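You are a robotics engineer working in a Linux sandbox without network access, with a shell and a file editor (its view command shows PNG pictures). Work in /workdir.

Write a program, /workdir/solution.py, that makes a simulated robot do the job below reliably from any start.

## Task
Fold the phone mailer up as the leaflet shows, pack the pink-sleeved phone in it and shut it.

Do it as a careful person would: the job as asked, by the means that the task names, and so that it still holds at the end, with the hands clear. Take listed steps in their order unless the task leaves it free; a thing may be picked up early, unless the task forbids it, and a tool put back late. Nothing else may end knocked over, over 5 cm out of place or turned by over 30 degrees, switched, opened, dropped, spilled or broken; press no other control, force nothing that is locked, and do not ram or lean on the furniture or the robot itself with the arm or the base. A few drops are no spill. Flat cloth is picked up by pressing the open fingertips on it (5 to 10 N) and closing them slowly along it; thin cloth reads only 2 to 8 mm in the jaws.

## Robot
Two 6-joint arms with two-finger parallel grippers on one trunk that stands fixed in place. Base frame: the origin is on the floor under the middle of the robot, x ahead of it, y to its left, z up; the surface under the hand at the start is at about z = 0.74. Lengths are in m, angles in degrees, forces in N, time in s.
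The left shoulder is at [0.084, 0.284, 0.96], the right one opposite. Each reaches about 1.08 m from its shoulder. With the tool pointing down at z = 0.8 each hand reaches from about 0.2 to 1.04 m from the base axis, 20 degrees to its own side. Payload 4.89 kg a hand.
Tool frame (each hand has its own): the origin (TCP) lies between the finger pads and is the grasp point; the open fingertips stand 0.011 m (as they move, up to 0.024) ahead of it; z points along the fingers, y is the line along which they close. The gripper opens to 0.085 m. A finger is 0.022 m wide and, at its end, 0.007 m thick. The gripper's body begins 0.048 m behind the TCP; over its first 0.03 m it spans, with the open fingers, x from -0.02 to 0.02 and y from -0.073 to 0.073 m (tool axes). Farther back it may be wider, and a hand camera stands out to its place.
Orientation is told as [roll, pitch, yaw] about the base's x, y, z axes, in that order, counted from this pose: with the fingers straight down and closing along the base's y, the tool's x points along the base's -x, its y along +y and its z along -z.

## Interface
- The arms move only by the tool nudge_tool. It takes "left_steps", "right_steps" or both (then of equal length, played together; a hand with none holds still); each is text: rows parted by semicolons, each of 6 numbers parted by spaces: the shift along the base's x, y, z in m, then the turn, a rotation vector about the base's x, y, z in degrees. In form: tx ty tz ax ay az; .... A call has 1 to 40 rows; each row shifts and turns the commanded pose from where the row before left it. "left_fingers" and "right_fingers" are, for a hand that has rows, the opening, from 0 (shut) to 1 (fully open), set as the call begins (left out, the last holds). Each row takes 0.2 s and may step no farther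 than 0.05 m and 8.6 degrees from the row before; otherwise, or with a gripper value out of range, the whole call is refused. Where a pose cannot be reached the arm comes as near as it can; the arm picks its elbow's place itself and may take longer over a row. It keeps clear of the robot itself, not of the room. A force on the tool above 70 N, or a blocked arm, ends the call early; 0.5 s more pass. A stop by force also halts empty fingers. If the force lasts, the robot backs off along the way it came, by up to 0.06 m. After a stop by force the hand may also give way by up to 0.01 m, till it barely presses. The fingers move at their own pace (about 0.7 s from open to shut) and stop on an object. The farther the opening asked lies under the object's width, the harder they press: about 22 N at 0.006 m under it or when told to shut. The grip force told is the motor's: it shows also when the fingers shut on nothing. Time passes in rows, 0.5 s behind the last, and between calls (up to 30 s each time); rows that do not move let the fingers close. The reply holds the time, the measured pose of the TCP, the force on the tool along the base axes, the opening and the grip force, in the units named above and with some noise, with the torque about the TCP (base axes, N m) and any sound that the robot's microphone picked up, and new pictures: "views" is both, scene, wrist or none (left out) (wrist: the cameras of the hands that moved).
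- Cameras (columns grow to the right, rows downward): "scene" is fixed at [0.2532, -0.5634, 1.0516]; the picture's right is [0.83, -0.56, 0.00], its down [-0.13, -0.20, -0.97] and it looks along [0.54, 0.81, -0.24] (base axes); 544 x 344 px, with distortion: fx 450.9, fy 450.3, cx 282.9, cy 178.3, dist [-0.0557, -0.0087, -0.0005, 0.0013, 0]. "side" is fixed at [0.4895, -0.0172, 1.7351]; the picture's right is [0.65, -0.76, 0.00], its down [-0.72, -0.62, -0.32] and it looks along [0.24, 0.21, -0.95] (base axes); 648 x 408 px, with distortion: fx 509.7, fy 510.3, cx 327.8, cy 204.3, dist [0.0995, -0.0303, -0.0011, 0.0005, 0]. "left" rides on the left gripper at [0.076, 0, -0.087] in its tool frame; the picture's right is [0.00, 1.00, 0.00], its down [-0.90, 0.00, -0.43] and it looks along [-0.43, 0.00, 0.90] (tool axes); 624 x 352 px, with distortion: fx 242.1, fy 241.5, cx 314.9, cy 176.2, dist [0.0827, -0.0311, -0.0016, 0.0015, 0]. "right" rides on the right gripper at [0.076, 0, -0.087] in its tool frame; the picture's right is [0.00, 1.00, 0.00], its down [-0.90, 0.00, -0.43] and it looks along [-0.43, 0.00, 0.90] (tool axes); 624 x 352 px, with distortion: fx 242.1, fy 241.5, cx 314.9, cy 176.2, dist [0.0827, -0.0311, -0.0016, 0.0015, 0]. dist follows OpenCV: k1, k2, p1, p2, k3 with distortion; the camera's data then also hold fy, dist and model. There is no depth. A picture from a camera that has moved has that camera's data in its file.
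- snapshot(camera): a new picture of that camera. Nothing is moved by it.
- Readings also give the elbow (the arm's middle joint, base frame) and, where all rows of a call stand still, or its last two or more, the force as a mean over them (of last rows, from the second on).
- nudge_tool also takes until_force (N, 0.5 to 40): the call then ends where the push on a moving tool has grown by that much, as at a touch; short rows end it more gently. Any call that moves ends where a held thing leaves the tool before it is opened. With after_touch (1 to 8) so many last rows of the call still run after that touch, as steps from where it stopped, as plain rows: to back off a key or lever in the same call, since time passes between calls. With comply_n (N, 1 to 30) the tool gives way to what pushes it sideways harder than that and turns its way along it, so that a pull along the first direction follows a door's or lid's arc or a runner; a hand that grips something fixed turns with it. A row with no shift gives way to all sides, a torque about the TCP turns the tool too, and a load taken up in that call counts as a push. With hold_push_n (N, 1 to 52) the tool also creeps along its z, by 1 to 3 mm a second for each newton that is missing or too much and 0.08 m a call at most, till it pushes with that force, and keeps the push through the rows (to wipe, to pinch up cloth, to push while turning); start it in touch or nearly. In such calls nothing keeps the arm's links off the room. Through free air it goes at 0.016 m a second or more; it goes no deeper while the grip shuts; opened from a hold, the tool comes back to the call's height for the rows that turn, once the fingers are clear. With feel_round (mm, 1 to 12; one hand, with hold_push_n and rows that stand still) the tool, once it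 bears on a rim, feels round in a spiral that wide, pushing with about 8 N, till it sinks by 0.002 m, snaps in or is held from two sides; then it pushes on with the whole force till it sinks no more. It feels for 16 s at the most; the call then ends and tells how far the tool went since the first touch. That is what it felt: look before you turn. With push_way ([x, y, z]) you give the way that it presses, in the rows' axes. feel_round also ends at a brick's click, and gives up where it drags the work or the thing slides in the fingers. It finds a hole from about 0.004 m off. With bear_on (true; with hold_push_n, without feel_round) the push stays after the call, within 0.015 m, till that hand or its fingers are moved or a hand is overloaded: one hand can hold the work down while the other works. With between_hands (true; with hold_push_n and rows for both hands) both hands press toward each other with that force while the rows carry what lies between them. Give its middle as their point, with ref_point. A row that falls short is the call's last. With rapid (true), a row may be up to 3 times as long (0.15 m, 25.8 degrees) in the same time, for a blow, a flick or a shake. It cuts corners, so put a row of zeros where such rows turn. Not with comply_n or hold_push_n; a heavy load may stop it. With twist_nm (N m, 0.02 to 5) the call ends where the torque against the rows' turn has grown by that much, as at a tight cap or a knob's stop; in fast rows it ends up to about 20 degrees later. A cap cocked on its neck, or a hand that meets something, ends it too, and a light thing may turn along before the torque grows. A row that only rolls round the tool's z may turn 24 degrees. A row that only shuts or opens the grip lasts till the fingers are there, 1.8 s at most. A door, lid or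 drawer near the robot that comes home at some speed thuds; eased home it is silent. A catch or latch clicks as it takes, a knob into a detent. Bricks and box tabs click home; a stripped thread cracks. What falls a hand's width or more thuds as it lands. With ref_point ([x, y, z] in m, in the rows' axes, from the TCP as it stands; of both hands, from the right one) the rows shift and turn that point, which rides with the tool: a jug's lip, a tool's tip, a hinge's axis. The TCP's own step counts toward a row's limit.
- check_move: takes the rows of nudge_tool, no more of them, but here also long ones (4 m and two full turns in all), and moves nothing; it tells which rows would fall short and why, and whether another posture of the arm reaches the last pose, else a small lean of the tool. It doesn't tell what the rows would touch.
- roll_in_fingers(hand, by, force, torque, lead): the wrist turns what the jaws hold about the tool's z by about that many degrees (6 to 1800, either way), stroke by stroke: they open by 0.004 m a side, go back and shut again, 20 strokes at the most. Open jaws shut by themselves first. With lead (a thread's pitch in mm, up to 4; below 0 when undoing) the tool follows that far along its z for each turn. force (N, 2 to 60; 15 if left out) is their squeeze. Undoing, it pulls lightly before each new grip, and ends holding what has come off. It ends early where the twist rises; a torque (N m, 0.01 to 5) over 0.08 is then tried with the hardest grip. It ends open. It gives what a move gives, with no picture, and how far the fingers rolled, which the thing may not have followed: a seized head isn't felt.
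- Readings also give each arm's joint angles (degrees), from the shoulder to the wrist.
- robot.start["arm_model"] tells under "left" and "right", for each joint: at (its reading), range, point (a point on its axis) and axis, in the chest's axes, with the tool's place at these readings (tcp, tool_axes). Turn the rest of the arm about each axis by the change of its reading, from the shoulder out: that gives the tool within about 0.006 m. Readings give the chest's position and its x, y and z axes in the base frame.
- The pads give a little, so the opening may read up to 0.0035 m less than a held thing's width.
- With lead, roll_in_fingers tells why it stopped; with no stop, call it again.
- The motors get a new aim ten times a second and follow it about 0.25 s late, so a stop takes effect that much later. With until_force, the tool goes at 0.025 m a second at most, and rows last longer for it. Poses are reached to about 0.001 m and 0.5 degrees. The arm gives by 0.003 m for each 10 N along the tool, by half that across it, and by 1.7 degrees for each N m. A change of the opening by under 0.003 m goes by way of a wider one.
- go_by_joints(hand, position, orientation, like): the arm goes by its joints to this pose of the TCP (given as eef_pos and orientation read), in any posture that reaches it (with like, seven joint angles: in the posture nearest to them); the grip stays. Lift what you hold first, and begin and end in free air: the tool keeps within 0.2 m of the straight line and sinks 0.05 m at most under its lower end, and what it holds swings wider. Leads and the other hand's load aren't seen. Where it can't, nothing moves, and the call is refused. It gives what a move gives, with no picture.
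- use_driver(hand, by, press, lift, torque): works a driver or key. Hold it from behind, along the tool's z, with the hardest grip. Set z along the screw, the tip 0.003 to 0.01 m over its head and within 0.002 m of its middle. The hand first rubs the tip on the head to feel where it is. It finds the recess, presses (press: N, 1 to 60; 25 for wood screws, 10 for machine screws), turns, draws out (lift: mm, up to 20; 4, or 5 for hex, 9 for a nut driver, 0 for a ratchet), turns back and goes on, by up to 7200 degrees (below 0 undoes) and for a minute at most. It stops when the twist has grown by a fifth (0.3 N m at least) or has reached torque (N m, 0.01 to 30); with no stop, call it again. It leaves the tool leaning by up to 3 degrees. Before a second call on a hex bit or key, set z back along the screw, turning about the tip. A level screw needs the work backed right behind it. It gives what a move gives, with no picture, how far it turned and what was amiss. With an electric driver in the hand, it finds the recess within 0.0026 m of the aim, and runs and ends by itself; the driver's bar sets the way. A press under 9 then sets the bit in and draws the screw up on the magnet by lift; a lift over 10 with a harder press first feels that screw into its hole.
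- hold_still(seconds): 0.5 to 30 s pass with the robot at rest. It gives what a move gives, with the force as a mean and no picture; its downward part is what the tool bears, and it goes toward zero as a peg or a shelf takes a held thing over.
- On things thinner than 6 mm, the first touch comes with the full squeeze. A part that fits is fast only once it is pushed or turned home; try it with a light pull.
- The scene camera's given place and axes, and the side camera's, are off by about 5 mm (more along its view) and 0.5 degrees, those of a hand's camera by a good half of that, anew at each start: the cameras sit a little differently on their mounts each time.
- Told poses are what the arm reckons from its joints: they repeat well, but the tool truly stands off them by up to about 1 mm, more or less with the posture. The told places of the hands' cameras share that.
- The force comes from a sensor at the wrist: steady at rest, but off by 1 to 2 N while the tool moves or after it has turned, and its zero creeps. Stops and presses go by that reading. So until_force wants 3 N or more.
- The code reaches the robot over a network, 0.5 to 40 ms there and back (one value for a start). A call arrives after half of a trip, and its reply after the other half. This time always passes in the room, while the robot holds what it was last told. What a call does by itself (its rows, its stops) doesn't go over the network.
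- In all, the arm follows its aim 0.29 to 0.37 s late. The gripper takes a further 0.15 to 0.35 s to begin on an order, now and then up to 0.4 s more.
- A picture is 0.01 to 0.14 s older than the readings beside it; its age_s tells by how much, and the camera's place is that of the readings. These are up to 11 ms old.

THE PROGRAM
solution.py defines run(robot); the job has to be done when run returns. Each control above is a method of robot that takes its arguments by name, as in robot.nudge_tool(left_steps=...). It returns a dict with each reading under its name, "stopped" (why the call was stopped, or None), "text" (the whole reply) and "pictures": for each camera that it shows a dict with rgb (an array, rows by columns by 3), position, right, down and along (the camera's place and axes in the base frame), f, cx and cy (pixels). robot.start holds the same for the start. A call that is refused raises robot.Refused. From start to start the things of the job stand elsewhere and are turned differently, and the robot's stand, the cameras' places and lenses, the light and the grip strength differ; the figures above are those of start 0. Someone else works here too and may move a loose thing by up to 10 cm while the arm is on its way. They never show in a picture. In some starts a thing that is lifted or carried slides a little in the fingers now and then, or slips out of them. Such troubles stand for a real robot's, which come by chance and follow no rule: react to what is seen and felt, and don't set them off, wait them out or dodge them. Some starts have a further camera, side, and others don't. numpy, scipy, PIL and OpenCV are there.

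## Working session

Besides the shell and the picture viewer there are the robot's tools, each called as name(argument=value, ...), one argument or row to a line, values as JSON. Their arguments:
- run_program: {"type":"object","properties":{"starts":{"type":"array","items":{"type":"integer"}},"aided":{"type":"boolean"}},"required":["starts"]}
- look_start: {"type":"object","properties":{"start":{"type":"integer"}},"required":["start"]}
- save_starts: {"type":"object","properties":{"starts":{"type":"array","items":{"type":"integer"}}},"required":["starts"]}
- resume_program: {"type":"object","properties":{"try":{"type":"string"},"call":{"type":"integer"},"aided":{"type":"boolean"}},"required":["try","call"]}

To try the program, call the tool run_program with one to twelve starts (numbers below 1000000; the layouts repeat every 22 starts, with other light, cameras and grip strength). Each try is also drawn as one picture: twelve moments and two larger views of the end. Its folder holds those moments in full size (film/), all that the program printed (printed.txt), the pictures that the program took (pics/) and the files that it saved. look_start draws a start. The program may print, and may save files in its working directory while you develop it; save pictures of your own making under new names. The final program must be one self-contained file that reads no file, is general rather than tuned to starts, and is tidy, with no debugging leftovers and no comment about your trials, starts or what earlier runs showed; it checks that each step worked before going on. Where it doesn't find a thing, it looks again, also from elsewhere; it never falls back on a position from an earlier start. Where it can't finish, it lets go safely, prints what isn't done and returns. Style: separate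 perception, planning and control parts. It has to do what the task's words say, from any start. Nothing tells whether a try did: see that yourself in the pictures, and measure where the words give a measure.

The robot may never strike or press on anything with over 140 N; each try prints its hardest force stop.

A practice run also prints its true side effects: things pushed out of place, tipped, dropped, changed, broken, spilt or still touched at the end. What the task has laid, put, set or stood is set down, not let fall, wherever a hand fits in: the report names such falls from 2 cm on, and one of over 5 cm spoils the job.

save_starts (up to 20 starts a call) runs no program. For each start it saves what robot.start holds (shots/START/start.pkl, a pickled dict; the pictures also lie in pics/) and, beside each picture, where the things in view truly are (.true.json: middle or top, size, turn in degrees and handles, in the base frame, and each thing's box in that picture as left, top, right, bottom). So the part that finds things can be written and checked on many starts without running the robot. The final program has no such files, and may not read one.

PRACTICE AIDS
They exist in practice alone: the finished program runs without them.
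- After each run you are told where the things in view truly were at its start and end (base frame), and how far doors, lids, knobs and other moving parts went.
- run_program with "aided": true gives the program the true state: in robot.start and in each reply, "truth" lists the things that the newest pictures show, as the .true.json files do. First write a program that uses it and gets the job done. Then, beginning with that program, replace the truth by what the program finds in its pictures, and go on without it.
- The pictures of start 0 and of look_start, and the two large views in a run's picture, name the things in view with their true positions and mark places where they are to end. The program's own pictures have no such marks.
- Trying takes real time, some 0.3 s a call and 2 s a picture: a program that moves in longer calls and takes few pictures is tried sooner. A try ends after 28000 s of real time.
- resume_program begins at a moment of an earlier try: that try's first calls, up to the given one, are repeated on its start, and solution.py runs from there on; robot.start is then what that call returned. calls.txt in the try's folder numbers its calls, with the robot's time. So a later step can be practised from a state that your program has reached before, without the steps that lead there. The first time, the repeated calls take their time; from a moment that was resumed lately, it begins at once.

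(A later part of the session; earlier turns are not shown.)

```bash
cd /workdir; cat src/f_job.py
```

```text
# ============================================================================
# Control: the job
# ============================================================================

class Workplace:
    """Keeps track of the mailer and the phone, and puts them where they are needed."""

    def __init__(self, robot):
        self.arms, self.cameras = Arms(robot), Cameras(robot)
        middle = np.mean([self.arms.pose(hand)[0] for hand in HANDS], 0)
        self.box = Frame((*middle[:2], TABLE_HEIGHT), 0)
        self.views = self.phone = self.table = self.stations = None
        self.stage, self.flat, self.rolled, self.resting = 0, True, [], set()

    @property
    def station(self):
        return self.stations[self.stage]

    def hands(self):
        """Both hands, the working one first."""
        if self.stations:
            return self.station.hand, other(self.station.hand)
        return sorted(HANDS, key=lambda hand: np.linalg.norm(SHOULDERS[hand] - self.box.origin))

    def travel(self, hand, pose, grip=None, speed=40):
        """Go to a pose of the base frame through free air."""
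        way = [] if self.flat else way_round(self.box, self.arms.pose(hand)[0], pose[0])
        self.arms.move(hand, [(point, pose[1]) for point in way] + [pose], grip, speed)
        self.resting.discard(hand)

    def rest(self, hand):
        """Draw the hand back toward its shoulder, out of the other one's way."""
        if hand not in self.resting:
            self.travel(hand, lookout_pose(hand, self.box.origin, 400))
            self.resting.add(hand)

    def look_from(self, hand, pose):
        self.rest(other(hand))
        self.travel(hand, pose, grip=MAX_OPENING)
        return self.look(hand)

    def look(self, hand):
        self.arms.steady(hand)
        return self.cameras.view(hand)

    def seek(self, find, views, what):
        """What `find` makes of the views; till it succeeds, the hands add views from other places."""
        lookouts = [(hand, lookout_pose(hand, self.box.origin, distance, turn))
                    for hand in self.hands() for distance in (480, 680) for turn in (0, -55, -110, 55, 110)]
        lookouts = [(hand, pose) for hand, pose in lookouts if strain(hand, [pose]) < 10]
        while (found := find(views)) is None:
            if not lookouts:
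                raise Trouble(f'{what} was not found')
            views.append(self.look_from(*lookouts.pop(0)))
        return found

    def survey(self):
        height = self.box.origin[2]
        self.views = [self.cameras.view(name) for name in (*HANDS, 'scene')]
        self.box = self.seek(lambda views: find_blank(views, height), self.views, 'the mailer')
        self.cameras.balance(self.views, self.box)
        self.table = self.seek(lambda views: find_table(views, self.box), self.views, "the table's edge")
        self.locate_box()
        self.locate_phone(self.views)
        self.stations = plan_stations(self.box, self.table, self.phone)

    def track_box(self, view, distance, angle):
        """Update the box's frame from the view; False if the box is not near where it was."""
        edges = blank_edges() if self.flat else tray_edges(self.rolled)
        frame, (agreeing,) = fit_edges([view], edges, search_edges(view, edges, self.box, distance, angle))
        if agreeing < (25 if self.flat else 12):
            return False
        self.box = frame
        if self.flat:
            self.cameras.balance([view], frame)
        return True

    def locate_box(self, hand=None):
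        """Find the box from high above, also if it has been moved."""
        def find(views):
            if self.track_box(views[-1], 40, 16) or self.track_box(views[-1], 128, 44):
                return self.box
            if self.flat and (blank := find_blank(views, self.box.origin[2])):
                self.box = blank
                return self.box if self.track_box(views[-1], 24, 8) else None
            return None

        hand = hand or self.hands()[0]
        pose = overlook_pose(hand, self.box.to_base(55 * Y))
        front = self.box.pose_to_base(inside_view())
        if not self.flat and strain(hand, [front]) < 20:
            pose = front
        self.seek(find, [self.look_from(hand, pose)], 'the mailer')

    def locate_phone(self, views):
        """Find the phone roughly in the views, then exactly from above."""
        height = self.box.origin[2]

        def find(views):
            sightings = list(filter(None, (find_phone(view, height) for view in views if view not in used)))
            used.extend(views)
            for sighting in sorted(sightings, key=lambda sighting: not sighting.whole):
                if found := self.look_at_phone(sighting.frame.origin):
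                    return found
            return None

        used = []
        self.phone = self.seek(find, views, 'the phone')

    def look_at_phone(self, near):
        """The phone's frame, if a hand sees all of it around this point."""
        for back in (70, 20, 150):
            if self.at_box(near):
                return self.look_into_box()
            hand = min(HANDS, key=lambda hand: np.linalg.norm(SHOULDERS[hand] - near) + 150 * (hand in self.resting))
            sighting = find_phone(self.look_from(hand, overlook_pose(hand, near, back)), self.box.origin[2])
            if sighting is None:
                return None
            distance, near = np.linalg.norm(sighting.frame.origin - near), sighting.frame.origin
            if sighting.whole and distance < 60 and not self.at_box(near):
                return sighting.frame
        return None

    def look_into_box(self):
        """The phone's frame where it lies in the box or leans on it; or None."""
        height = self.box.origin[2]
        view = self.look_from(self.station.hand, self.box.pose_to_base(inside_view()))
        sighting = find_phone(view, height + CARD)
        if sighting is None:
            return None
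        if sighting.whole and self.is_packed(sighting.frame):
            return sighting.frame
        self.track_box(view, 24, 8)
        near = sighting.frame.origin
        poses = list(map(self.box.pose_to_base, stereo_views(np.clip(self.box.from_base(near)[0], -40, 40))))
        hand = min(self.hands(), key=lambda hand: strain(hand, poses))
        return find_leaning_phone([self.look_from(hand, pose) for pose in poses], near, height)

    def at_box(self, point):
        return not self.flat and (np.abs(self.box.from_base(point)[:2]) < (140, 95)).all()

    def is_packed(self, phone):
        corners = phone.to_base(grid([-0.5, 0.5], [-0.5, 0.5], [0]) * (PHONE_LENGTH, PHONE_WIDTH, 0))
        return (np.abs(self.box.from_base(corners)) < (86, 50, 14)).all()

    def clear_the_way(self):
        """Park the phone elsewhere if it lies where the mailer has to go, or is awkward to reach."""
        def find(views):
            table = find_table(views, self.box)
            return table and plan_parking(self.phone, table, self.box, self.stations)

        if in_the_way(self.phone, self.box, self.stations):
            self.bring_phone(self.seek(find, self.views, 'a free place for the phone'))
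        elif not easy_to_pack(self.phone, self.stations) and (place := find(self.views)):
            self.bring_phone(place)

    def bring_phone(self, goal, above=80 * Z):
        """Set the phone down at the goal, coming from this point above it."""
        for _ in range(6):
            if phone := self.look_at_phone(self.phone.origin):
                self.phone = phone
            else:
                self.locate_phone([self.cameras.view('scene')])
            transfer = plan_transfer(self.phone, goal, sorted(HANDS, key=lambda hand: hand in self.resting))
            if transfer is None:
                raise Trouble('the phone is out of reach')
            if self.transfer_phone(*transfer, above):
                self.phone = goal
                return
        raise Trouble('the phone could not be carried')

    def transfer_phone(self, hand, take, put, above):
        """False if the fingers missed the phone, lost it, or had it too near its end and put it back."""
        arms = self.arms
        self.rest(other(hand))
        self.travel(hand, raised(take, 80 * Z), grip=PHONE_WIDTH + 16 if self.at_box(take[0]) else MAX_OPENING)
        arms.move(hand, [take], speed=4, until_force=7)
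        if arms.measured(hand)[0][2] < take[0][2] + 6:
            arms.move(hand, [arms.pose(hand)] * 3 + [take] * 3, grip=PHONE_WIDTH - 7)
        if self.holds_phone(hand):
            arms.move(hand, [raised(take, 80 * Z)], speed=20)
        if not self.holds_phone(hand) or np.linalg.norm(self.slip(hand, take)) > 30:
            self.set_phone_down(hand, take, 80 * Z)
            return False
        self.travel(hand, raised(put, above), speed=25)
        if self.holds_phone(hand):
            put = raised(put, -self.slip(hand, take))
            arms.move(hand, [raised(put, above)], speed=12)
        return self.set_phone_down(hand, put, above)

    def holds_phone(self, hand):
        return abs(self.arms.opening(hand) - PHONE_WIDTH) < 5

    def slip(self, hand, take):
        """The shift of the held phone from where the grasp was to have it."""
        point, axes = self.arms.measured(hand)
        planned = Frame(point + axes @ take[1].T @ (self.phone.origin - take[0]), azimuth(axes[:, 0]))
        return phone_offset(self.cameras.view(hand), planned) * planned.axes[:, 0]

    def set_phone_down(self, hand, pose, above):
        """Lower the phone till it bears, let go and withdraw; False if it was not in the fingers to the end."""
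        arms = self.arms
        if self.holds_phone(hand):
            arms.move(hand, [raised(pose, 12 * Z)], speed=12)
        held = self.holds_phone(hand)
        if held:
            arms.move(hand, [raised(pose, -5 * Z)], speed=1.5, until_force=3.5)
        arms.move(hand, [arms.pose(hand)] * 4, grip=max(PHONE_WIDTH + 10, arms.opening(hand)))
        arms.move(hand, [raised(arms.pose(hand), 20 * Z), raised(arms.pose(hand), above)], speed=20)
        return held

    def settle(self, slack=5):
        """Bring the box to the stage's station, unless the arms can work nearly as well where it lies."""
        def cost(frame):
            return cost_at(frame, self.stations, self.stage, self.table.edge)

        best = cost(self.station.frame) if self.flat else np.inf
        for stroke in range(24):
            if cost(self.box) < best + (4 + stroke if stroke else slack):
                return
            goal = Frame((*self.station.frame.origin[:2], self.box.origin[2]), self.station.frame.yaw)
            self.locate_box(self.drag(goal) if self.flat else self.carry(goal))
        raise Trouble('the mailer could not be brought within reach')

    def drag(self, goal):
        hand, poses, end = plan_drag(self.box, goal, self.table.edge, self.hands())
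        self.rest(other(hand))
        self.travel(hand, raised(poses[0], 70 * Z), grip=MAX_OPENING)
        self.arms.touch_down(hand, self.box.origin[2] + CARD, 11)
        level = self.arms.pose(hand)[0][2]
        self.arms.move(hand, [(vec(*point[:2], level), axes) for point, axes in poses[1:]], speed=12)
        self.arms.shift(hand, 12 * Z, speed=6)
        self.arms.shift(hand, 60 * Z)
        self.box = end
        return hand

    def carry(self, goal):
        hand, poses, end = plan_carry(self.box, goal, self.hands())
        self.rest(other(hand))
        self.travel(hand, raised(poses[0], 90 * Z), grip=40)
        self.arms.move(hand, [poses[0]], speed=15)
        self.arms.move(hand, [poses[0]] * 4, grip=0)
        if self.arms.opening(hand) > 1.5:
            self.arms.move(hand, [raised(pose, 16 * Z) for pose in poses], speed=12)
            self.arms.move(hand, [poses[-1]], speed=4)
            self.box = end
        self.arms.move(hand, [self.arms.pose(hand)] * 3, grip=30)
        self.arms.shift(hand, 90 * Z, speed=20)
        return hand

    def calibrate(self):
        """Feel the table's height, and learn from the flat blank how the working hands' cameras sit."""
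        roles = {station.hand: station.side for station in self.stations[::-1]}
        for _ in range(3):
            self.settle()
            views, heights = [], []
            for hand, side in roles.items():
                views += [self.look_from(hand, pose) for pose in map(self.box.pose_to_base, survey_poses(side))
                          if strain(hand, [pose]) < 20]
                self.travel(hand, self.box.pose_to_base((vec(40 * side, 0, 60), attitude(FRONT))), grip=0)
                heights.append(self.arms.touch_down(hand, self.box.origin[2] + CARD, 5) - CARD)
                self.arms.shift(hand, 80 * Z)
            self.cameras.balance(views, self.box)
            frame = Frame((*self.box.origin[:2], np.mean(heights)), self.box.yaw)
            frame, agreeing = fit_edges(views, blank_edges(), search_edges(views[0], blank_edges(), frame, 16, 4), True)
            if min(agreeing) > 30:
                self.box = frame
                self.cameras.mounts.update({view.name: view.mount for view in views})
                return
            self.locate_box()
        raise Trouble("the blank's edges could not be measured")


class Job(Workplace):
    """The folds, each with a check, while the other hand pins the box down."""

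    def __init__(self, robot):
        super().__init__(robot)
        self.holder = None

    def steps(self):
        """What is to be done, in the leaflet's order."""
        ears, side = ('fold in two ears', self.fold_ears), ('roll and lock a side wall', self.roll_side)
        wing = ('fold a wing of the lid', self.fold_wing)
        turns = [('go to the other side', partial(self.begin_stage, stage)) for stage in range(PACKING)]
        return [('find the mailer and the phone', self.survey), ('make room', self.clear_the_way),
                ('lay the blank within reach', self.calibrate),
                ('raise the back wall', partial(self.raise_wall, back_wall_fold, back_wall_hold)),
                ('raise the front wall', partial(self.raise_wall, front_wall_fold, front_wall_hold)),
                ears, turns[1], ears, side, turns[2], side, wing, turns[3], wing,
                ('fold the tuck flap', self.fold_flap), ('pack the phone', self.pack_phone),
                ('shut the lid', self.shut_lid)]

    # ---- the working hand

    def work(self, *moves):
        for move in moves:
            self.arms.move(self.station.hand, list(map(self.box.pose_to_base, move.poses)), move.grip, move.speed)
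            if move.dwell:
                self.arms.wait(move.dwell)

    def felt(self):
        """The force on the working hand, in the box's axes."""
        return self.arms.force(self.station.hand) @ self.box.axes

    def park(self, pose=None, grip=0):
        """Take the working hand to its parking place, and turn it there like the pose."""
        hand = self.station.hand
        point, axes = self.box.pose_to_base(park_pose(self.station.side))
        if hand in self.resting or self.holder is None:
            self.travel(hand, (point, axes), grip)
        present = self.arms.pose(hand)[1]
        self.arms.move(hand, [(point, present), (point, axes if pose is None else self.box.axes @ pose[1])], grip)

    def perform(self, moves):
        """Work through moves that begin afresh from the parking place."""
        self.park(moves[0].poses[0], moves[0].grip)
        self.work(*moves)

    def easiest(self, fold):
        """The variant of a fold in the fingers that the working arm reaches better."""
        side, hand = self.station.side, self.station.hand
        return min((fold(side, flip) for flip in (0, 180)), key=lambda variant: strain(
            hand, poses_via(park_pose(side)[0], sum(variant, [])), self.box))

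    # ---- the holding hand

    def hold(self, kind):
        """Pin the box down with this kind of hold, and measure where it then lies."""
        if self.holder and self.holder[1] is kind:
            return
        for _ in range(6):
            self.release()
            self.park()
            if not self.track_box(self.look(self.station.hand), 24, 8):
                self.locate_box()
            before = self.box
            self.settle(slack=22)
            if self.box is before and self.pin(kind):
                seen = self.track_box(self.cameras.view(self.station.hand), 12, 4)
                distance, angle = self.box.gap(before)
                if seen and distance < 6 and angle < 3:
                    return
        raise Trouble('the box could not be held')

    def pin(self, kind):
        """False if the holding finger does not bear where the box should be."""
        arms, hand, hold = self.arms, other(self.station.hand), kind(self.station.side)
        above, near, down = (self.box.pose_to_base(move.poses[0]) for move in hold_moves(hold))
        self.travel(hand, (self.box.to_base(wait_point(self.station.side)), above[1]), grip=0)
        arms.steady(hand)
        self.holder = hand, kind
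        arms.move(hand, [above])
        arms.move(hand, [near], speed=10)
        zero = arms.force(hand)
        arms.move(hand, [down], speed=3)
        arms.press(hand, self.box.axes @ hold.force, zero)
        return abs(arms.measured(hand)[0][2] - (down[0][2] + 3)) < 3.5 and (arms.force(hand) - zero)[2] > 20

    def release(self):
        if self.holder:
            (hand, kind), self.holder = self.holder, None
            above, axes = self.box.pose_to_base(hold_moves(kind(self.station.side))[0].poses[0])
            point = self.arms.measured(hand)[0]
            self.arms.move(hand, [(point, axes), (point + 12 * Z, axes)], speed=8)
            self.arms.move(hand, [(above, axes), (self.box.to_base(wait_point(self.station.side)), axes)])

    # ---- the steps

    def begin_stage(self, stage):
        self.park()
        self.release()
        self.stage = stage
        self.settle()

    def lift_edge(self, lift):
        """Lift a panel by its edge, far enough that it stays a little raised."""
        for force in lift.force * vec(1, 1.15, 1.3):
            self.perform(lift.approach())
            zero, squeeze = self.felt(), 0.3 * force
            for _ in range(5):
                self.work(Move([lift.pose(0, squeeze)], speed=5))
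                missing = force - (self.felt() - zero) @ lift.normal
                if abs(missing) < 1.5:
                    break
                squeeze += np.clip(0.42 * missing, -3, 3)
            self.work(lift.lift(squeeze))
            loaded = self.felt()
            self.work(lift.leave())
            if np.linalg.norm(self.felt() - loaded) > 2.5:
                return
        raise Trouble('the finger kept losing the edge')

    def overfold(self, overfold):
        """Press the wall till it truly is at the overfold's angle; False if no wall is felt."""
        hand, angle, zero = self.station.hand, overfold.top + 6, self.felt()
        self.work(overfold.sweep(overfold.start, angle))
        for _ in range(4):
            missing = overfold.top - overfold.wall_angle(self.box.pose_from_base(self.arms.measured(hand)))
            if missing < 1.5 or angle > overfold.top + 24:
                break
            further = min(10, 1.4 * missing)
            self.work(Move([overfold.pose(angle + further / 2), overfold.pose(angle + further)]))
            angle += further
        pressed = np.linalg.norm(self.felt() - zero) > 5
        if pressed:
            self.arms.wait(25)
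        self.work(overfold.sweep(angle, 75))
        return pressed

    def raise_wall(self, kind, hold):
        self.hold(hold)
        self.flat = False
        fold = kind(self.station.side)
        for _ in range(3):
            self.lift_edge(fold.lift)
            zero = self.felt()
            self.work(*fold.rise)
            if np.linalg.norm(self.felt() - zero) > 14:
                raise Trouble('the wall jams instead of rising')
            raised_up = self.overfold(fold.overfold)
            self.work(fold.leave)
            if raised_up:
                return
        raise Trouble('the wall did not rise')

    def fold_ears(self):
        """Sweep both ears of the side in, till each can be felt standing where the side wall will cover it."""
        self.hold(main_hold(self.stage))
        ends = [-1, 1]
        for _ in range(3):
            for end in ends:
                self.perform(ear_moves(self.station.side, end))
            ends = [end for end in (1, -1) if not self.press_ear(end)]
            if not ends:
                return
        raise Trouble('an ear did not stay folded')

    def press_ear(self, end):
        approach, press, leave = upright_moves(self.station.side, end)
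        self.perform([approach])
        zero = self.felt()
        self.work(press)
        felt = (self.felt() - zero)[2] > 2.5
        self.work(leave)
        return felt

    def roll_side(self):
        self.hold(base_hold)
        side = self.station.side
        self.lift_edge(side_lift(side))
        self.work(*side_raise_moves(side))
        clicks = self.arms.clicks
        upright = False
        for _ in range(3):
            self.perform([Move([astride_side(side, 115, 90, 0, 35)], grip=35)] if upright else side_roll_moves(side))
            self.pinch_side()
            upright = self.seat_side()
            if upright and self.arms.clicks >= clicks + 2:
                self.rolled.append(side)
                return
        raise Trouble("the side wall's tabs did not click into their slots")

    def pinch_side(self):
        """Pinch the side wall together; where its tabs drag on the base, lift them a little."""
        moves = side_pinch_moves(self.station.side)
        self.work(*moves)
        pose = moves[-1].poses[-1]
        for _ in range(3):
            if self.arms.opening(self.station.hand) > 11:
                pose = raised(pose, 2.5 * Z)
                self.work(Move([pose] * 3, grip=0))
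        self.work(Move([pose] * 3, grip=13), Move([pose] * 3, grip=24), Move([raised(pose, 80 * Z)]))

    def seat_side(self):
        """Press on the side wall; False if its top is not felt."""
        over, near, down, leave = side_seat_moves(self.station.side)
        self.perform([over, near])
        zero = self.felt()
        self.work(down)
        felt = (self.felt() - zero)[2] > 5
        self.work(leave)
        return felt

    def fold_in_fingers(self, fold):
        self.hold(base_hold)
        for _ in range(3):
            take, rest = self.easiest(fold)
            self.perform(take)
            if 1.5 < self.arms.opening(self.station.hand) < 5:
                return self.work(*rest)
            self.work(Move(take[-1].poses, grip=take[0].grip), Move(take[0].poses[::-1]))
        raise Trouble('the fingers did not get hold of the panel')

    def fold_wing(self):
        self.fold_in_fingers(wing_fold)

    def fold_flap(self):
        self.fold_in_fingers(flap_fold)

    def pack_phone(self):
        self.begin_stage(PACKING)
        for _ in range(3):
            goal = Frame(self.box.to_base(vec(0, -3, CARD)), self.box.yaw)
            self.bring_phone(goal, self.box.axes @ vec(0, -25, 80))
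            if (phone := self.look_at_phone(goal.origin)) and self.is_packed(phone):
                return
        raise Trouble('the phone does not lie in the box')

    def shut_lid(self):
        side = self.station.side
        for _ in range(3):
            self.hold(rim_hold)
            self.perform(shutting(side).swing)
            self.tuck_flap()
            self.work(*shutting(side).press)
            self.park()
            self.release()
            self.rest(other(self.station.hand))
            self.arms.wait(5)
            view = self.look(self.station.hand)
            self.track_box(view, 24, 8)
            if looks_shut(view, self.box):
                return
        raise Trouble('the lid does not stay shut')

    def tuck_flap(self):
        """Lower the flap inside of the front wall; where it lands on the wall, bend it further."""
        zero = self.felt()
        for lead in (3, 7, 11):
            tuck = shutting(self.station.side, lead).tuck
            self.work(tuck)
            if (self.felt() - zero)[2] < 10:
                return
            self.work(tuck._replace(poses=tuck.poses[::-1]))
        raise Trouble('the flap does not go into the box')

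    def attempt(self, step):
        """Do the step; if it runs into trouble, let go and begin it once more."""
        try:
            step()
        except Trouble as trouble:
            print(f'Beginning a step again: {trouble}.')
            self.let_go()
            step()

    def let_go(self):
        """Leave everything lying, with both hands clear."""
        first, second = self.hands()
        for action in (partial(self.withdraw, first), partial(self.rest, first), self.release,
                       partial(self.withdraw, second), partial(self.rest, second)):
            with suppress(Trouble, self.arms.robot.Refused):
                action()

    def withdraw(self, hand):
        """Set down or let go of what the hand holds, and raise it above the lid."""
        arms = self.arms
        if arms.opening(hand) > arms.grip[hand] + 1.5:
            if arms.opening(hand) > PHONE_WIDTH - 5:
                arms.shift(hand, -TRAVEL_HEIGHT * Z, speed=5, until_force=4)
            arms.move(hand, [arms.measured(hand)] * 4, grip=min(arms.opening(hand) + 12, MAX_OPENING))
        height = arms.pose(hand)[0][2] - self.box.origin[2]
        if height < TRAVEL_HEIGHT - 5:
            arms.shift(hand, (TRAVEL_HEIGHT - height) * Z, speed=15)


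def run(robot):
    job = Job(robot)
    todo = job.steps()
    try:
        while todo:
            job.attempt(todo[0][1])
            todo.pop(0)
        print('The phone is packed and the mailer is shut.')
    except Exception as trouble:
        print(f'Stopped: {trouble}. Not done: {"; ".join(name for name, _ in todo)}.')
    job.let_go()
```

```bash
cd /workdir; cat src/c_paths.py
```

```text
# ============================================================================
# Planning: paths of the fingertips, in the box frame
# ============================================================================

FRONT = -90         # azimuth of the box's front
LID_BACK = 25       # how far the lid leans back once the back wall stands
PACKING = 4         # the last stage; the folds before it take four, on alternate sides of the box

# A stretch of motion: poses to pass, the opening to take at its start, mm for
# each row, and seconds to stay at its end so that a crease takes its set.
Move = namedtuple('Move', 'poses grip speed dwell', defaults=(None, 40, 0))
# A fingertip that pins the box down, and the force that it is to feel.
Hold = namedtuple('Hold', 'point axes force')


def attitude(camera, lean_x=0.0, lean_y=0.0):
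    """Fingers down with the camera at this azimuth, then the wrist leaning toward x and y."""
    x = heading(camera)
    return rotation(-lean_y * X) @ rotation(lean_x * Y) @ np.c_[x, np.cross(x, Z), -Z]


def outside(side):
    return FRONT + 90 * side


def tip_ahead(opening):
    """How far the fingertips' ends stand ahead of the TCP."""
    return np.sqrt(57.5 ** 2 - (opening / 2 - 5.7) ** 2) - 33.2


def tip_corners(axes):
    """The corners of the shut fingertips' end, from its middle."""
    return grid([-11, 11], [-7, 7], [0]) @ axes.T


def tip_extent(axes, way):
    return (tip_corners(axes) @ way).max()


def face_on(point, axes, push, overlap=0):
    """The pose in which the shut fingers' face toward `push` meets the point, that far from their end."""
    corners = tip_corners(axes)
    lead = corners @ push
    middle = corners[lead > lead.max() - 3].mean(0)
    return point + axes[:, 2] * overlap - middle - push * (lead.max() - middle @ push), axes


def raised(pose, by):
    return pose[0] + by, pose[1]


def landing(above, pose, grip=None, speed=40):
    """Come down to a pose at the table's level; slowly at the end, so as not to knock on the table."""
    return [Move([above, raised(pose, 7 * Z)], grip, speed), Move([pose], speed=2.5)]


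class Crease:
    """A level crease through a point; its panel lies toward `outward` at angle 0."""

    def __init__(self, x, y, outward):
        self.origin, self.outward = vec(x, y, CARD / 2), outward
        self.axis = np.cross(outward, Z)

    def radial(self, angle):
        return self.outward * cosd(angle) + Z * sind(angle)

    def tangent(self, angle):
        return self.radial(angle + 90)

    def point(self, angle, radius, along=0.0, above=-CARD / 2):
        return self.origin + radius * self.radial(angle) + above * self.tangent(angle) + along * self.axis


def park_pose(side):
    """Where the working hand waits and looks between two folds."""
    return vec(160 * side, -60, 170), attitude(FRONT)


def inside_view():
    return vec(0, -70, 170), attitude(FRONT)


def stereo_views(x):
    """Two views from above the box, to the left and right of this x."""
    return [(vec(x + aside, -25, 205), attitude(FRONT)) for aside in (-55, 55)]


def wait_point(side):
    """Where the holding hand waits and turns, while the work is on this side."""
    return vec(-150 * side, -50, 115)


def survey_poses(side):
    """Views of the flat blank from several sides, which tell how the hand's camera sits."""
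    return [park_pose(side), (vec(120 * side, -10, 170), attitude(FRONT + 50 * side)),
            (vec(140 * side, 20, 170), attitude(FRONT + 110 * side)),
            (vec(40 * side, -70, 170), attitude(FRONT - 45 * side))]


def back_wall_hold(side):
    return Hold(vec(0, -30, CARD), attitude(FRONT, -35 * side, -20), vec(-2 * side, -8, 30))


def front_wall_hold(side):
    return Hold(vec(5 * side, 14, CARD), attitude(FRONT, -35 * side), vec(0, 8, 30))


def ear_hold(side):
    return Hold(vec(-15 * side, -7, CARD), attitude(FRONT, -35 * side), vec(-4 * side, 0, 30))


def base_hold(side):
    return Hold(vec(-35 * side, -7, CARD), attitude(outside(-side), -15 * side), vec(-6 * side, 0, 30))


def rim_hold(side):
    return Hold(vec(-107 * side, -5, RIM - 2), attitude(outside(-side), -16 * side), vec(-2 * side, 0, 32))


def main_hold(stage):
    return {0: ear_hold, PACKING: rim_hold}.get(stage, base_hold)


def hold_moves(hold):
    """Over the place, just above the card, and pressing."""
    touch = hold.point + Z * tip_extent(hold.axes, -Z)
    above = vec(touch[0], touch[1] - 28, max(touch[2] + 30, 85))
    return [Move([(above, hold.axes)], grip=0), Move([(touch + 5 * Z, hold.axes)], speed=10),
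            Move([(touch - 5 * Z, hold.axes)], speed=3)]


class EdgeLift:
    """Lifting a flat panel by friction, with a fingertip's face pressed against its edge."""

    def __init__(self, crease, radius, along, normal, axes, force, top):
        self.crease, self.radius, self.along, self.normal = crease, radius, along, normal
        self.axes, self.force, self.top = axes, force, top

    def pose(self, angle, squeeze):
        turn = rotation(self.crease.axis * angle)
        edge = np.cross(Z, self.normal)
        follow = aligning(edge, turn @ edge)
        point = self.crease.point(angle, self.radius, self.along) + turn @ (0.3 * Z - squeeze * self.normal)
        return face_on(point, follow @ self.axes, -follow @ self.normal)

    def approach(self):
        return landing(raised(self.pose(0, -9), 35 * Z), self.pose(0, -7), grip=0)

    def lift(self, squeeze):
        return Move([self.pose(angle, squeeze) for angle in steps(0, self.top, min(10, 800 / self.radius))[1:]])

    def leave(self):
        return Move([self.pose(self.top, -6)], speed=10)

    def moves(self):
        return [*self.approach(), self.lift(5), self.leave()]


class Overfold:
    """Pressing a wall far past upright, so that it springs back to about upright.

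    Toward the end the finger draws in to the crease: its friction then turns the
    push downward, and the box does not slide.
    """

    def __init__(self, crease, along, axes, start, top):
        self.crease, self.along, self.axes, self.start, self.top = crease, along, axes, start, top

    def pose(self, angle):
        push = self.crease.tangent(angle)
        point = self.crease.point(angle, np.interp(angle, [100, 130, 170], [34, 40, 34]), self.along, -1)
        return point - push * tip_extent(self.axes, push), self.axes

    def sweep(self, first, last):
        return Move([self.pose(angle) for angle in steps(first, last, 10)])

    def wall_angle(self, pose):
        """The angle of the wall under a fingertip that is truly at this pose."""
        corners = tip_corners(pose[1]) + pose[0] - self.crease.origin
        out, up = corners @ self.crease.outward, corners[:, 2]
        return np.degrees(np.arctan2(up, out) + np.arcsin(CARD / 2 / np.hypot(out, up))).max() - 3

    def moves(self):
        return [self.sweep(self.start, self.top + 20), self.sweep(self.top + 20, 75)]


# A wall's fold: the lift of an edge, the moves that raise it, its overfold and the way out.
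WallFold = namedtuple('WallFold', 'lift rise overfold leave')


def back_wall_fold(side):
    """The back wall is raised by the lid, whose wing has an edge that a finger can get under.

    The finger slides down to the wall only once that is nearly upright, and backs
    off as it does so: else its friction would fold the lid instead.
    """
    crease, normal = Crease(0, 59, Y), unit((15 * side, 43, 0))
    along, radius, camera = 113 * side, 101.7, FRONT - 19 * side
    lift = EdgeLift(Crease(0, 112, Y), radius, along, normal, attitude(camera), 12, 38)
    pushing, pressing = attitude(camera, 25 * side), attitude(FRONT, 30 * side, 15)

    def at_lid(wall, squeeze):
        lid = wall + np.interp(wall, [0, 12], [11, 21])
        point = crease.point(wall, 53, along, 0) + (radius - squeeze) * crease.radial(lid)
        return face_on(point - CARD / 2 * crease.tangent(lid), pushing, -normal, 15)

    def at_wall(angle, radius, along):
        return face_on(crease.point(angle, radius, along * side, 1), pressing, crease.tangent(angle))

    rise = [*landing(raised(at_lid(0, -12), 40 * Z), at_lid(0, -8), speed=25),
            Move([at_lid(angle, 2) for angle in steps(0, 68, 5)]),
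            Move([at_wall(*place) for place in ((94, 134, 98), (107, 134, 85), (88, 96, 82), (80, 66, 80),
                                                (87, 53, 72), (102, 42, 55))], speed=15)]
    overfold = Overfold(crease, 50 * side, pressing, 102, 151)
    leave = Move([raised(overfold.pose(75), vec(60 * side, 40, 0)),
                  (vec(185 * side, 115, 80), attitude(FRONT, 15 * side))])
    return WallFold(lift, rise, overfold, leave)


def front_wall_fold(side):
    crease, along, radius = Crease(0, -59, -Y), -35 * side, 53
    lift = EdgeLift(crease, radius, along, -Y, attitude(FRONT), 15, 48)
    pushing = attitude(FRONT, 0, -15)

    def at_edge(angle, squeeze):
        return face_on(crease.point(angle, radius - squeeze, along), pushing, -pushing[:, 0], 9)

    def at_face(angle):
        axes = attitude(FRONT, side * np.interp(angle, [80, 110], [0, 25]), -15)
        return face_on(crease.point(angle, 43, along, 1), axes, crease.tangent(angle))

    rise = [*landing(raised(at_edge(18, -10), 20 * Z), raised(at_edge(18, 0), -8 * Y), speed=20),
            Move([at_edge(angle, np.interp(angle, [40, 60], [3, 0])) for angle in steps(18, 70, 10)]
                 + [at_face(angle) for angle in steps(80, 110, 10)])]
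    overfold = Overfold(crease, along, at_face(110)[1], 115, 146)
    leave = Move([raised(overfold.pose(75), vec(0, -20, 10)), (vec(70 * side, -105, 90), attitude(FRONT, 15 * side))])
    return WallFold(lift, rise, overfold, leave)


def ear_moves(side, end):
    """Sweep the ear at the front (end -1) or back (+1) in, nearly flat against its wall."""
    hinge = vec(100 * side, 59 * end, 0)

    def pose(angle, off=0):
        axes = attitude(FRONT, side * np.interp(angle, [80, 130], [48, 35]),
                        -end * np.interp(angle, [100, 150], [0, 18]))
        radial = vec(side * cosd(angle), -end * sind(angle), 0)
        push = vec(-side * sind(angle), -end * cosd(angle), 0)
        corners = tip_corners(axes)
        leading = corners[np.argmax(corners @ push)]
        radius = np.interp(angle, [0, 90, 140], [42, 35, 40]) - leading @ radial * np.interp(angle, [90, 140], [0, 1])
        point = hinge + radius * radial - push * (leading @ push + 1 + off)
        point[2] = tip_extent(axes, -Z) + np.interp(angle, [30, 90], [12, 6.5])
        return point, axes

    start = pose(-48, 8)
    return [Move([raised(start, vec(65 * side, 18 * end, 58)), raised(start, 15 * end * Y)], grip=0),
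            Move([pose(angle) for angle in steps(-48, 166, 12)], dwell=10),
            Move([pose(angle) for angle in steps(166, 75, 15)[1:]]
                 + [(pose(75)[0] + vec(45 * side, 0, 70), attitude(FRONT, 30 * side))])]


def upright_moves(side, end):
    """Press a folded ear's top down, which pulls its wall upright."""
    over, near, top, down, up = ((vec(96 * side, y * end, z), attitude(outside(side), 0, -8 * (end > 0)))
                                 for y, z in ((34, 80), (34, 60), (33, 54), (26, 47), (26, 80)))
    return [Move([over, near], grip=0), Move([top, down], speed=3), Move([up])]


def side_lift(side):
    return EdgeLift(Crease(159 * side, 0, side * X), 54, 0, side * X, attitude(outside(side)), 12, 56)


def side_raise_moves(side):
    """Raise the side wall by its lifted inner half, then crease its top over the ears."""
    crease, axes = Crease(103 * side, 0, side * X), attitude(outside(side))

    def pose(wall, strip, inner, squeeze=2):
        bend = crease.origin + 53.3 * crease.radial(wall) + 6.7 * crease.radial(wall + strip)
        angle = wall + strip + inner
        push = crease.tangent(angle)
        if angle < 80:
            return face_on(bend + (50 - squeeze) * crease.radial(angle) - CARD / 2 * push, axes, -side * X, 13)
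        return bend + 37 * crease.radial(angle) - push * (tip_extent(axes, push) + 0.5), axes

    def at(x, z, lean):
        leaning = attitude(outside(side), lean * side)
        return vec(x * side, 0, z) + 11 * leaning[:, 0], leaning

    start = pose(0, 0, 17, 0)
    return [*landing(raised(start, vec(15 * side, 0, 30)), raised(start, 10 * side * X), speed=25),
            Move([pose(0, 0, 17)], speed=6),
            Move([pose(wall, 0.55 * min(wall, 20), 17 + 0.85 * min(wall, 20)) for wall in steps(0, 40, 7)[1:]]
                 + [pose(wall, 11, 30, 0) for wall in steps(40, 90, 7)[1:]]),
            Move([at(139, 92, 0), at(184, 82, 0), at(185, 69, 25)], speed=20),
            Move([at(104, 69, 25)], speed=12),
            Move([at(92, 66, 15), at(80, 61, 0), at(68, 60, 0)], speed=4),
            Move([at(68, 45, 0)], speed=3, dwell=8),
            Move([at(72, 62, 0), at(110, 90, 0), at(150, 120, 0)], speed=15)]


def astride_side(side, x, z, lean, opening):
    """The open fingers on both sides of the side wall, with the outer one's end at x and z."""
    half = max(opening, 9.7) / 2
    return vec(side * (x - half * cosd(lean)), 0, z + half * sind(lean)), attitude(FRONT, lean * side)


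def side_roll_moves(side):
    """Take the side wall between the open fingers and bring it upright."""
    pose = partial(astride_side, side)
    return [Move([pose(200, 85, 35, 55), pose(190, 40, 48, 55)], grip=55),
            Move([pose(x, z, 48, 55) for x, z in ((150, 39), (125, 35), (105, 28))], speed=8),
            *(Move([pose(104.8, z, lean, opening)] * 2, opening, 6)
              for lean, opening, z in ((30, 48, 28), (15, 40, 28), (0, 35, 22)))]


def side_pinch_moves(side):
    """Pinch the upright side wall low down, which brings its tabs over their slots."""
    return [Move([astride_side(side, 104.8, 6, 0, opening)] * 2, opening, 6) for opening in (35, 22, 14, 8)]


def side_seat_moves(side):
    """Press the rolled wall's top, so that its tabs click into their slots."""
    over, near, down, clear = ((vec(98 * side, 0, z), attitude(outside(side))) for z in (110, 64, 47, 100))
    return [Move([over], grip=0), Move([near]), Move([down], speed=3, dwell=3), Move([near, clear], speed=10)]


def on_lid(back, x, ahead, up, axes):
    """A pose given from the lid's crease in the axes of the lid, which leans back by this angle."""
    lean = rotation(-back * X)
    return vec(0, 61, 54.4) + lean @ vec(x, -ahead, up), lean @ axes


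# A fold in the shut fingers: the moves up to the grip, and those after it.
GripFold = namedtuple('GripFold', 'take fold')


def wing_fold(side, flip):
    """Twist the wing forward in the fingers, then pinch it flat against the lid."""
    camera = outside(side) + flip
    axes = attitude(camera, 35 * side)

    def twisted(angle, out=0):
        turn = rotation(-side * angle * Z)
        point = vec(92 * side, 0, 72) + turn @ (16 * side * X - axes[:, 2] * out)
        return on_lid(LID_BACK, point[0], -point[1], point[2], turn @ axes)

    def astride(x, ahead, opening):
        return on_lid(LID_BACK, x * side, ahead + opening / 2, 72, attitude(camera, 48 * side))

    take = [Move([raised(twisted(0, 50), vec(12 * side, -30, 0)), twisted(0, 45)], grip=50),
            Move([twisted(0)], speed=20), Move([twisted(0)] * 4, grip=0)]
    fold = [Move([twisted(angle) for angle in np.r_[steps(0, 115, 8)[1:], steps(115, 62, 8)[1:]]]),
            Move([twisted(62)] * 3, grip=30), Move([twisted(62, 50)], speed=20),
            Move([astride(150, 5, 34), astride(138, -8, 34)], grip=34), Move([astride(85, -6, 34)], speed=8),
            Move([astride(80, -2, 26)] * 2 + [astride(66, -2, 26)], 26, 6),
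            Move([astride(66, -2, 16)] * 3, 16), Move([astride(66, -2, 9)] * 3, 7, dwell=4),
            Move([astride(66, -2, 28)] * 2, 28, 5), Move([astride(66, -3, 56)] * 2, 56, 5),
            Move([astride(135, -3, 56)])]
    return GripFold(take, fold)


def flap_fold(side, flip):
    """Bend the tuck flap forward, but not so far that it would not press on the front wall."""
    def pose(back, lean, above=10):
        axes = attitude(outside(side) + flip, 0, -lean)
        return on_lid(back, 45 * side, 0, 115, np.eye(3))[0] - axes[:, 2] * above, axes

    start = pose(LID_BACK + 6, 0)
    take = [Move([raised(start, vec(100 * side, -20, 45)), raised(start, 45 * Z)], grip=70),
            Move([start], speed=20), Move([start] * 4, grip=0)]
    fold = [Move([pose(LID_BACK + 6 + 24 * share, 45 * share) for share in steps(0, 1, 0.1)[1:]]
                 + [pose(LID_BACK + 30 * share, 22 + 23 * share) for share in steps(1, 0, 0.15)[1:]]),
            Move([pose(LID_BACK, 22)] * 3, grip=40),
            Move([pose(LID_BACK, 22, 60), raised(pose(LID_BACK, 22, 60), 100 * side * X)])]
    return GripFold(take, fold)


# Shutting the lid: the moves that bring it forward, the one that tucks its flap in,
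# and those that press it home from above and from behind.
Shutting = namedtuple('Shutting', 'swing tuck press')


def shutting(side, lead=3):
    """The front finger pushes the flap, `lead` mm further than geometry asks; the back one rides on the lid."""
    opening, x = 46, -15 * side

    def way(angle):
        return vec(0, -sind(angle), cosd(angle))

    def pose(lid, flap=56):
        axes = attitude(outside(side), 0, -np.interp(lid, [-10, 30, 48, 64], [18, 0, 0, 16]))
        push = way(lid + flap + 90)
        corners = -np.sign(axes[1, 1]) * np.outer([opening / 2, opening / 2 + 7], axes[:, 1])
        contact = (vec(x, 63.5, 54.3) + 115 * way(lid) + 31 * way(lid + flap)
                   + push * (np.interp(flap, [56, 100], [0, lead]) - CARD / 2))
        return contact - corners[np.argmax(corners @ push)], axes

    def pressing(z):
        return vec(x, -33 - opening / 2 * cosd(30), z - opening / 2 * sind(30)), attitude(outside(side), 0, -30)

    def behind(y, z):
        return vec(x, y, z), attitude(outside(side))

    start = pose(-50)
    swing = [Move([raised(start, vec(100 * side, -110, 70)), raised(start, vec(0, -30, 70)), start], grip=opening),
             Move([pose(lid) for lid in steps(-50, 50, 7)[1:]], speed=20)]
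    tuck = Move([pose(lid, np.interp(lid, [50, 57, 64, 71], [56, 108, 108, 101]))
                 for lid in (*steps(50, 57, 1), *steps(60, 71, 3))], speed=8)
    press = [Move([raised(tuck.poses[-1], vec(0, -12, 1))], speed=4),
             Move([pressing(75), pressing(54)], speed=6, dwell=8), Move([pressing(62)], speed=3), Move([pressing(110)]),
             Move([behind(84, 95), behind(80, 42)], grip=0), Move([behind(64.5, 42)], speed=3, dwell=3),
             Move([behind(80, 42), behind(80, 120)], speed=15)]
    return Shutting(swing, tuck, press)


def stage_paths(stage, side):
    """The working and the holding hand's paths in one of the stages, each as a list of variants."""
    folds, holds = [[[Move([park_pose(side)])]]], [main_hold(stage)(side)]
    if stage == 0:
        holds += [back_wall_hold(side), front_wall_hold(side)]
        for fold in (back_wall_fold(side), front_wall_fold(side)):
            folds.append([fold.lift.moves() + fold.rise + fold.overfold.moves() + [fold.leave]])
    if stage in (0, 1):
        folds += [[moves(side, end)] for moves in (ear_moves, upright_moves) for end in (-1, 1)]
    if stage in (1, 2):
        folds += [[side_lift(side).moves() + side_raise_moves(side)], [side_seat_moves(side)],
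                  [side_roll_moves(side) + side_pinch_moves(side)]]
    if stage in (2, 3):
        folds.append([sum(wing_fold(side, flip), []) for flip in (0, 180)])
    if stage == 3:
        folds.append([sum(flap_fold(side, flip), []) for flip in (0, 180)])
    if stage == PACKING:
        swing, tuck, press = shutting(side)
        folds.append([swing + [tuck] + press])
    return ([[poses_via(park_pose(side)[0], moves) for moves in fold] for fold in folds],
            [[poses_via(wait_point(side), hold_moves(hold))] for hold in holds])


def poses_via(point, moves):
    """The poses of moves that begin and end at this point."""
    poses = [pose for move in moves for pose in move.poses]
    return [(point, poses[0][1]), *poses, (point, poses[-1][1])]
```

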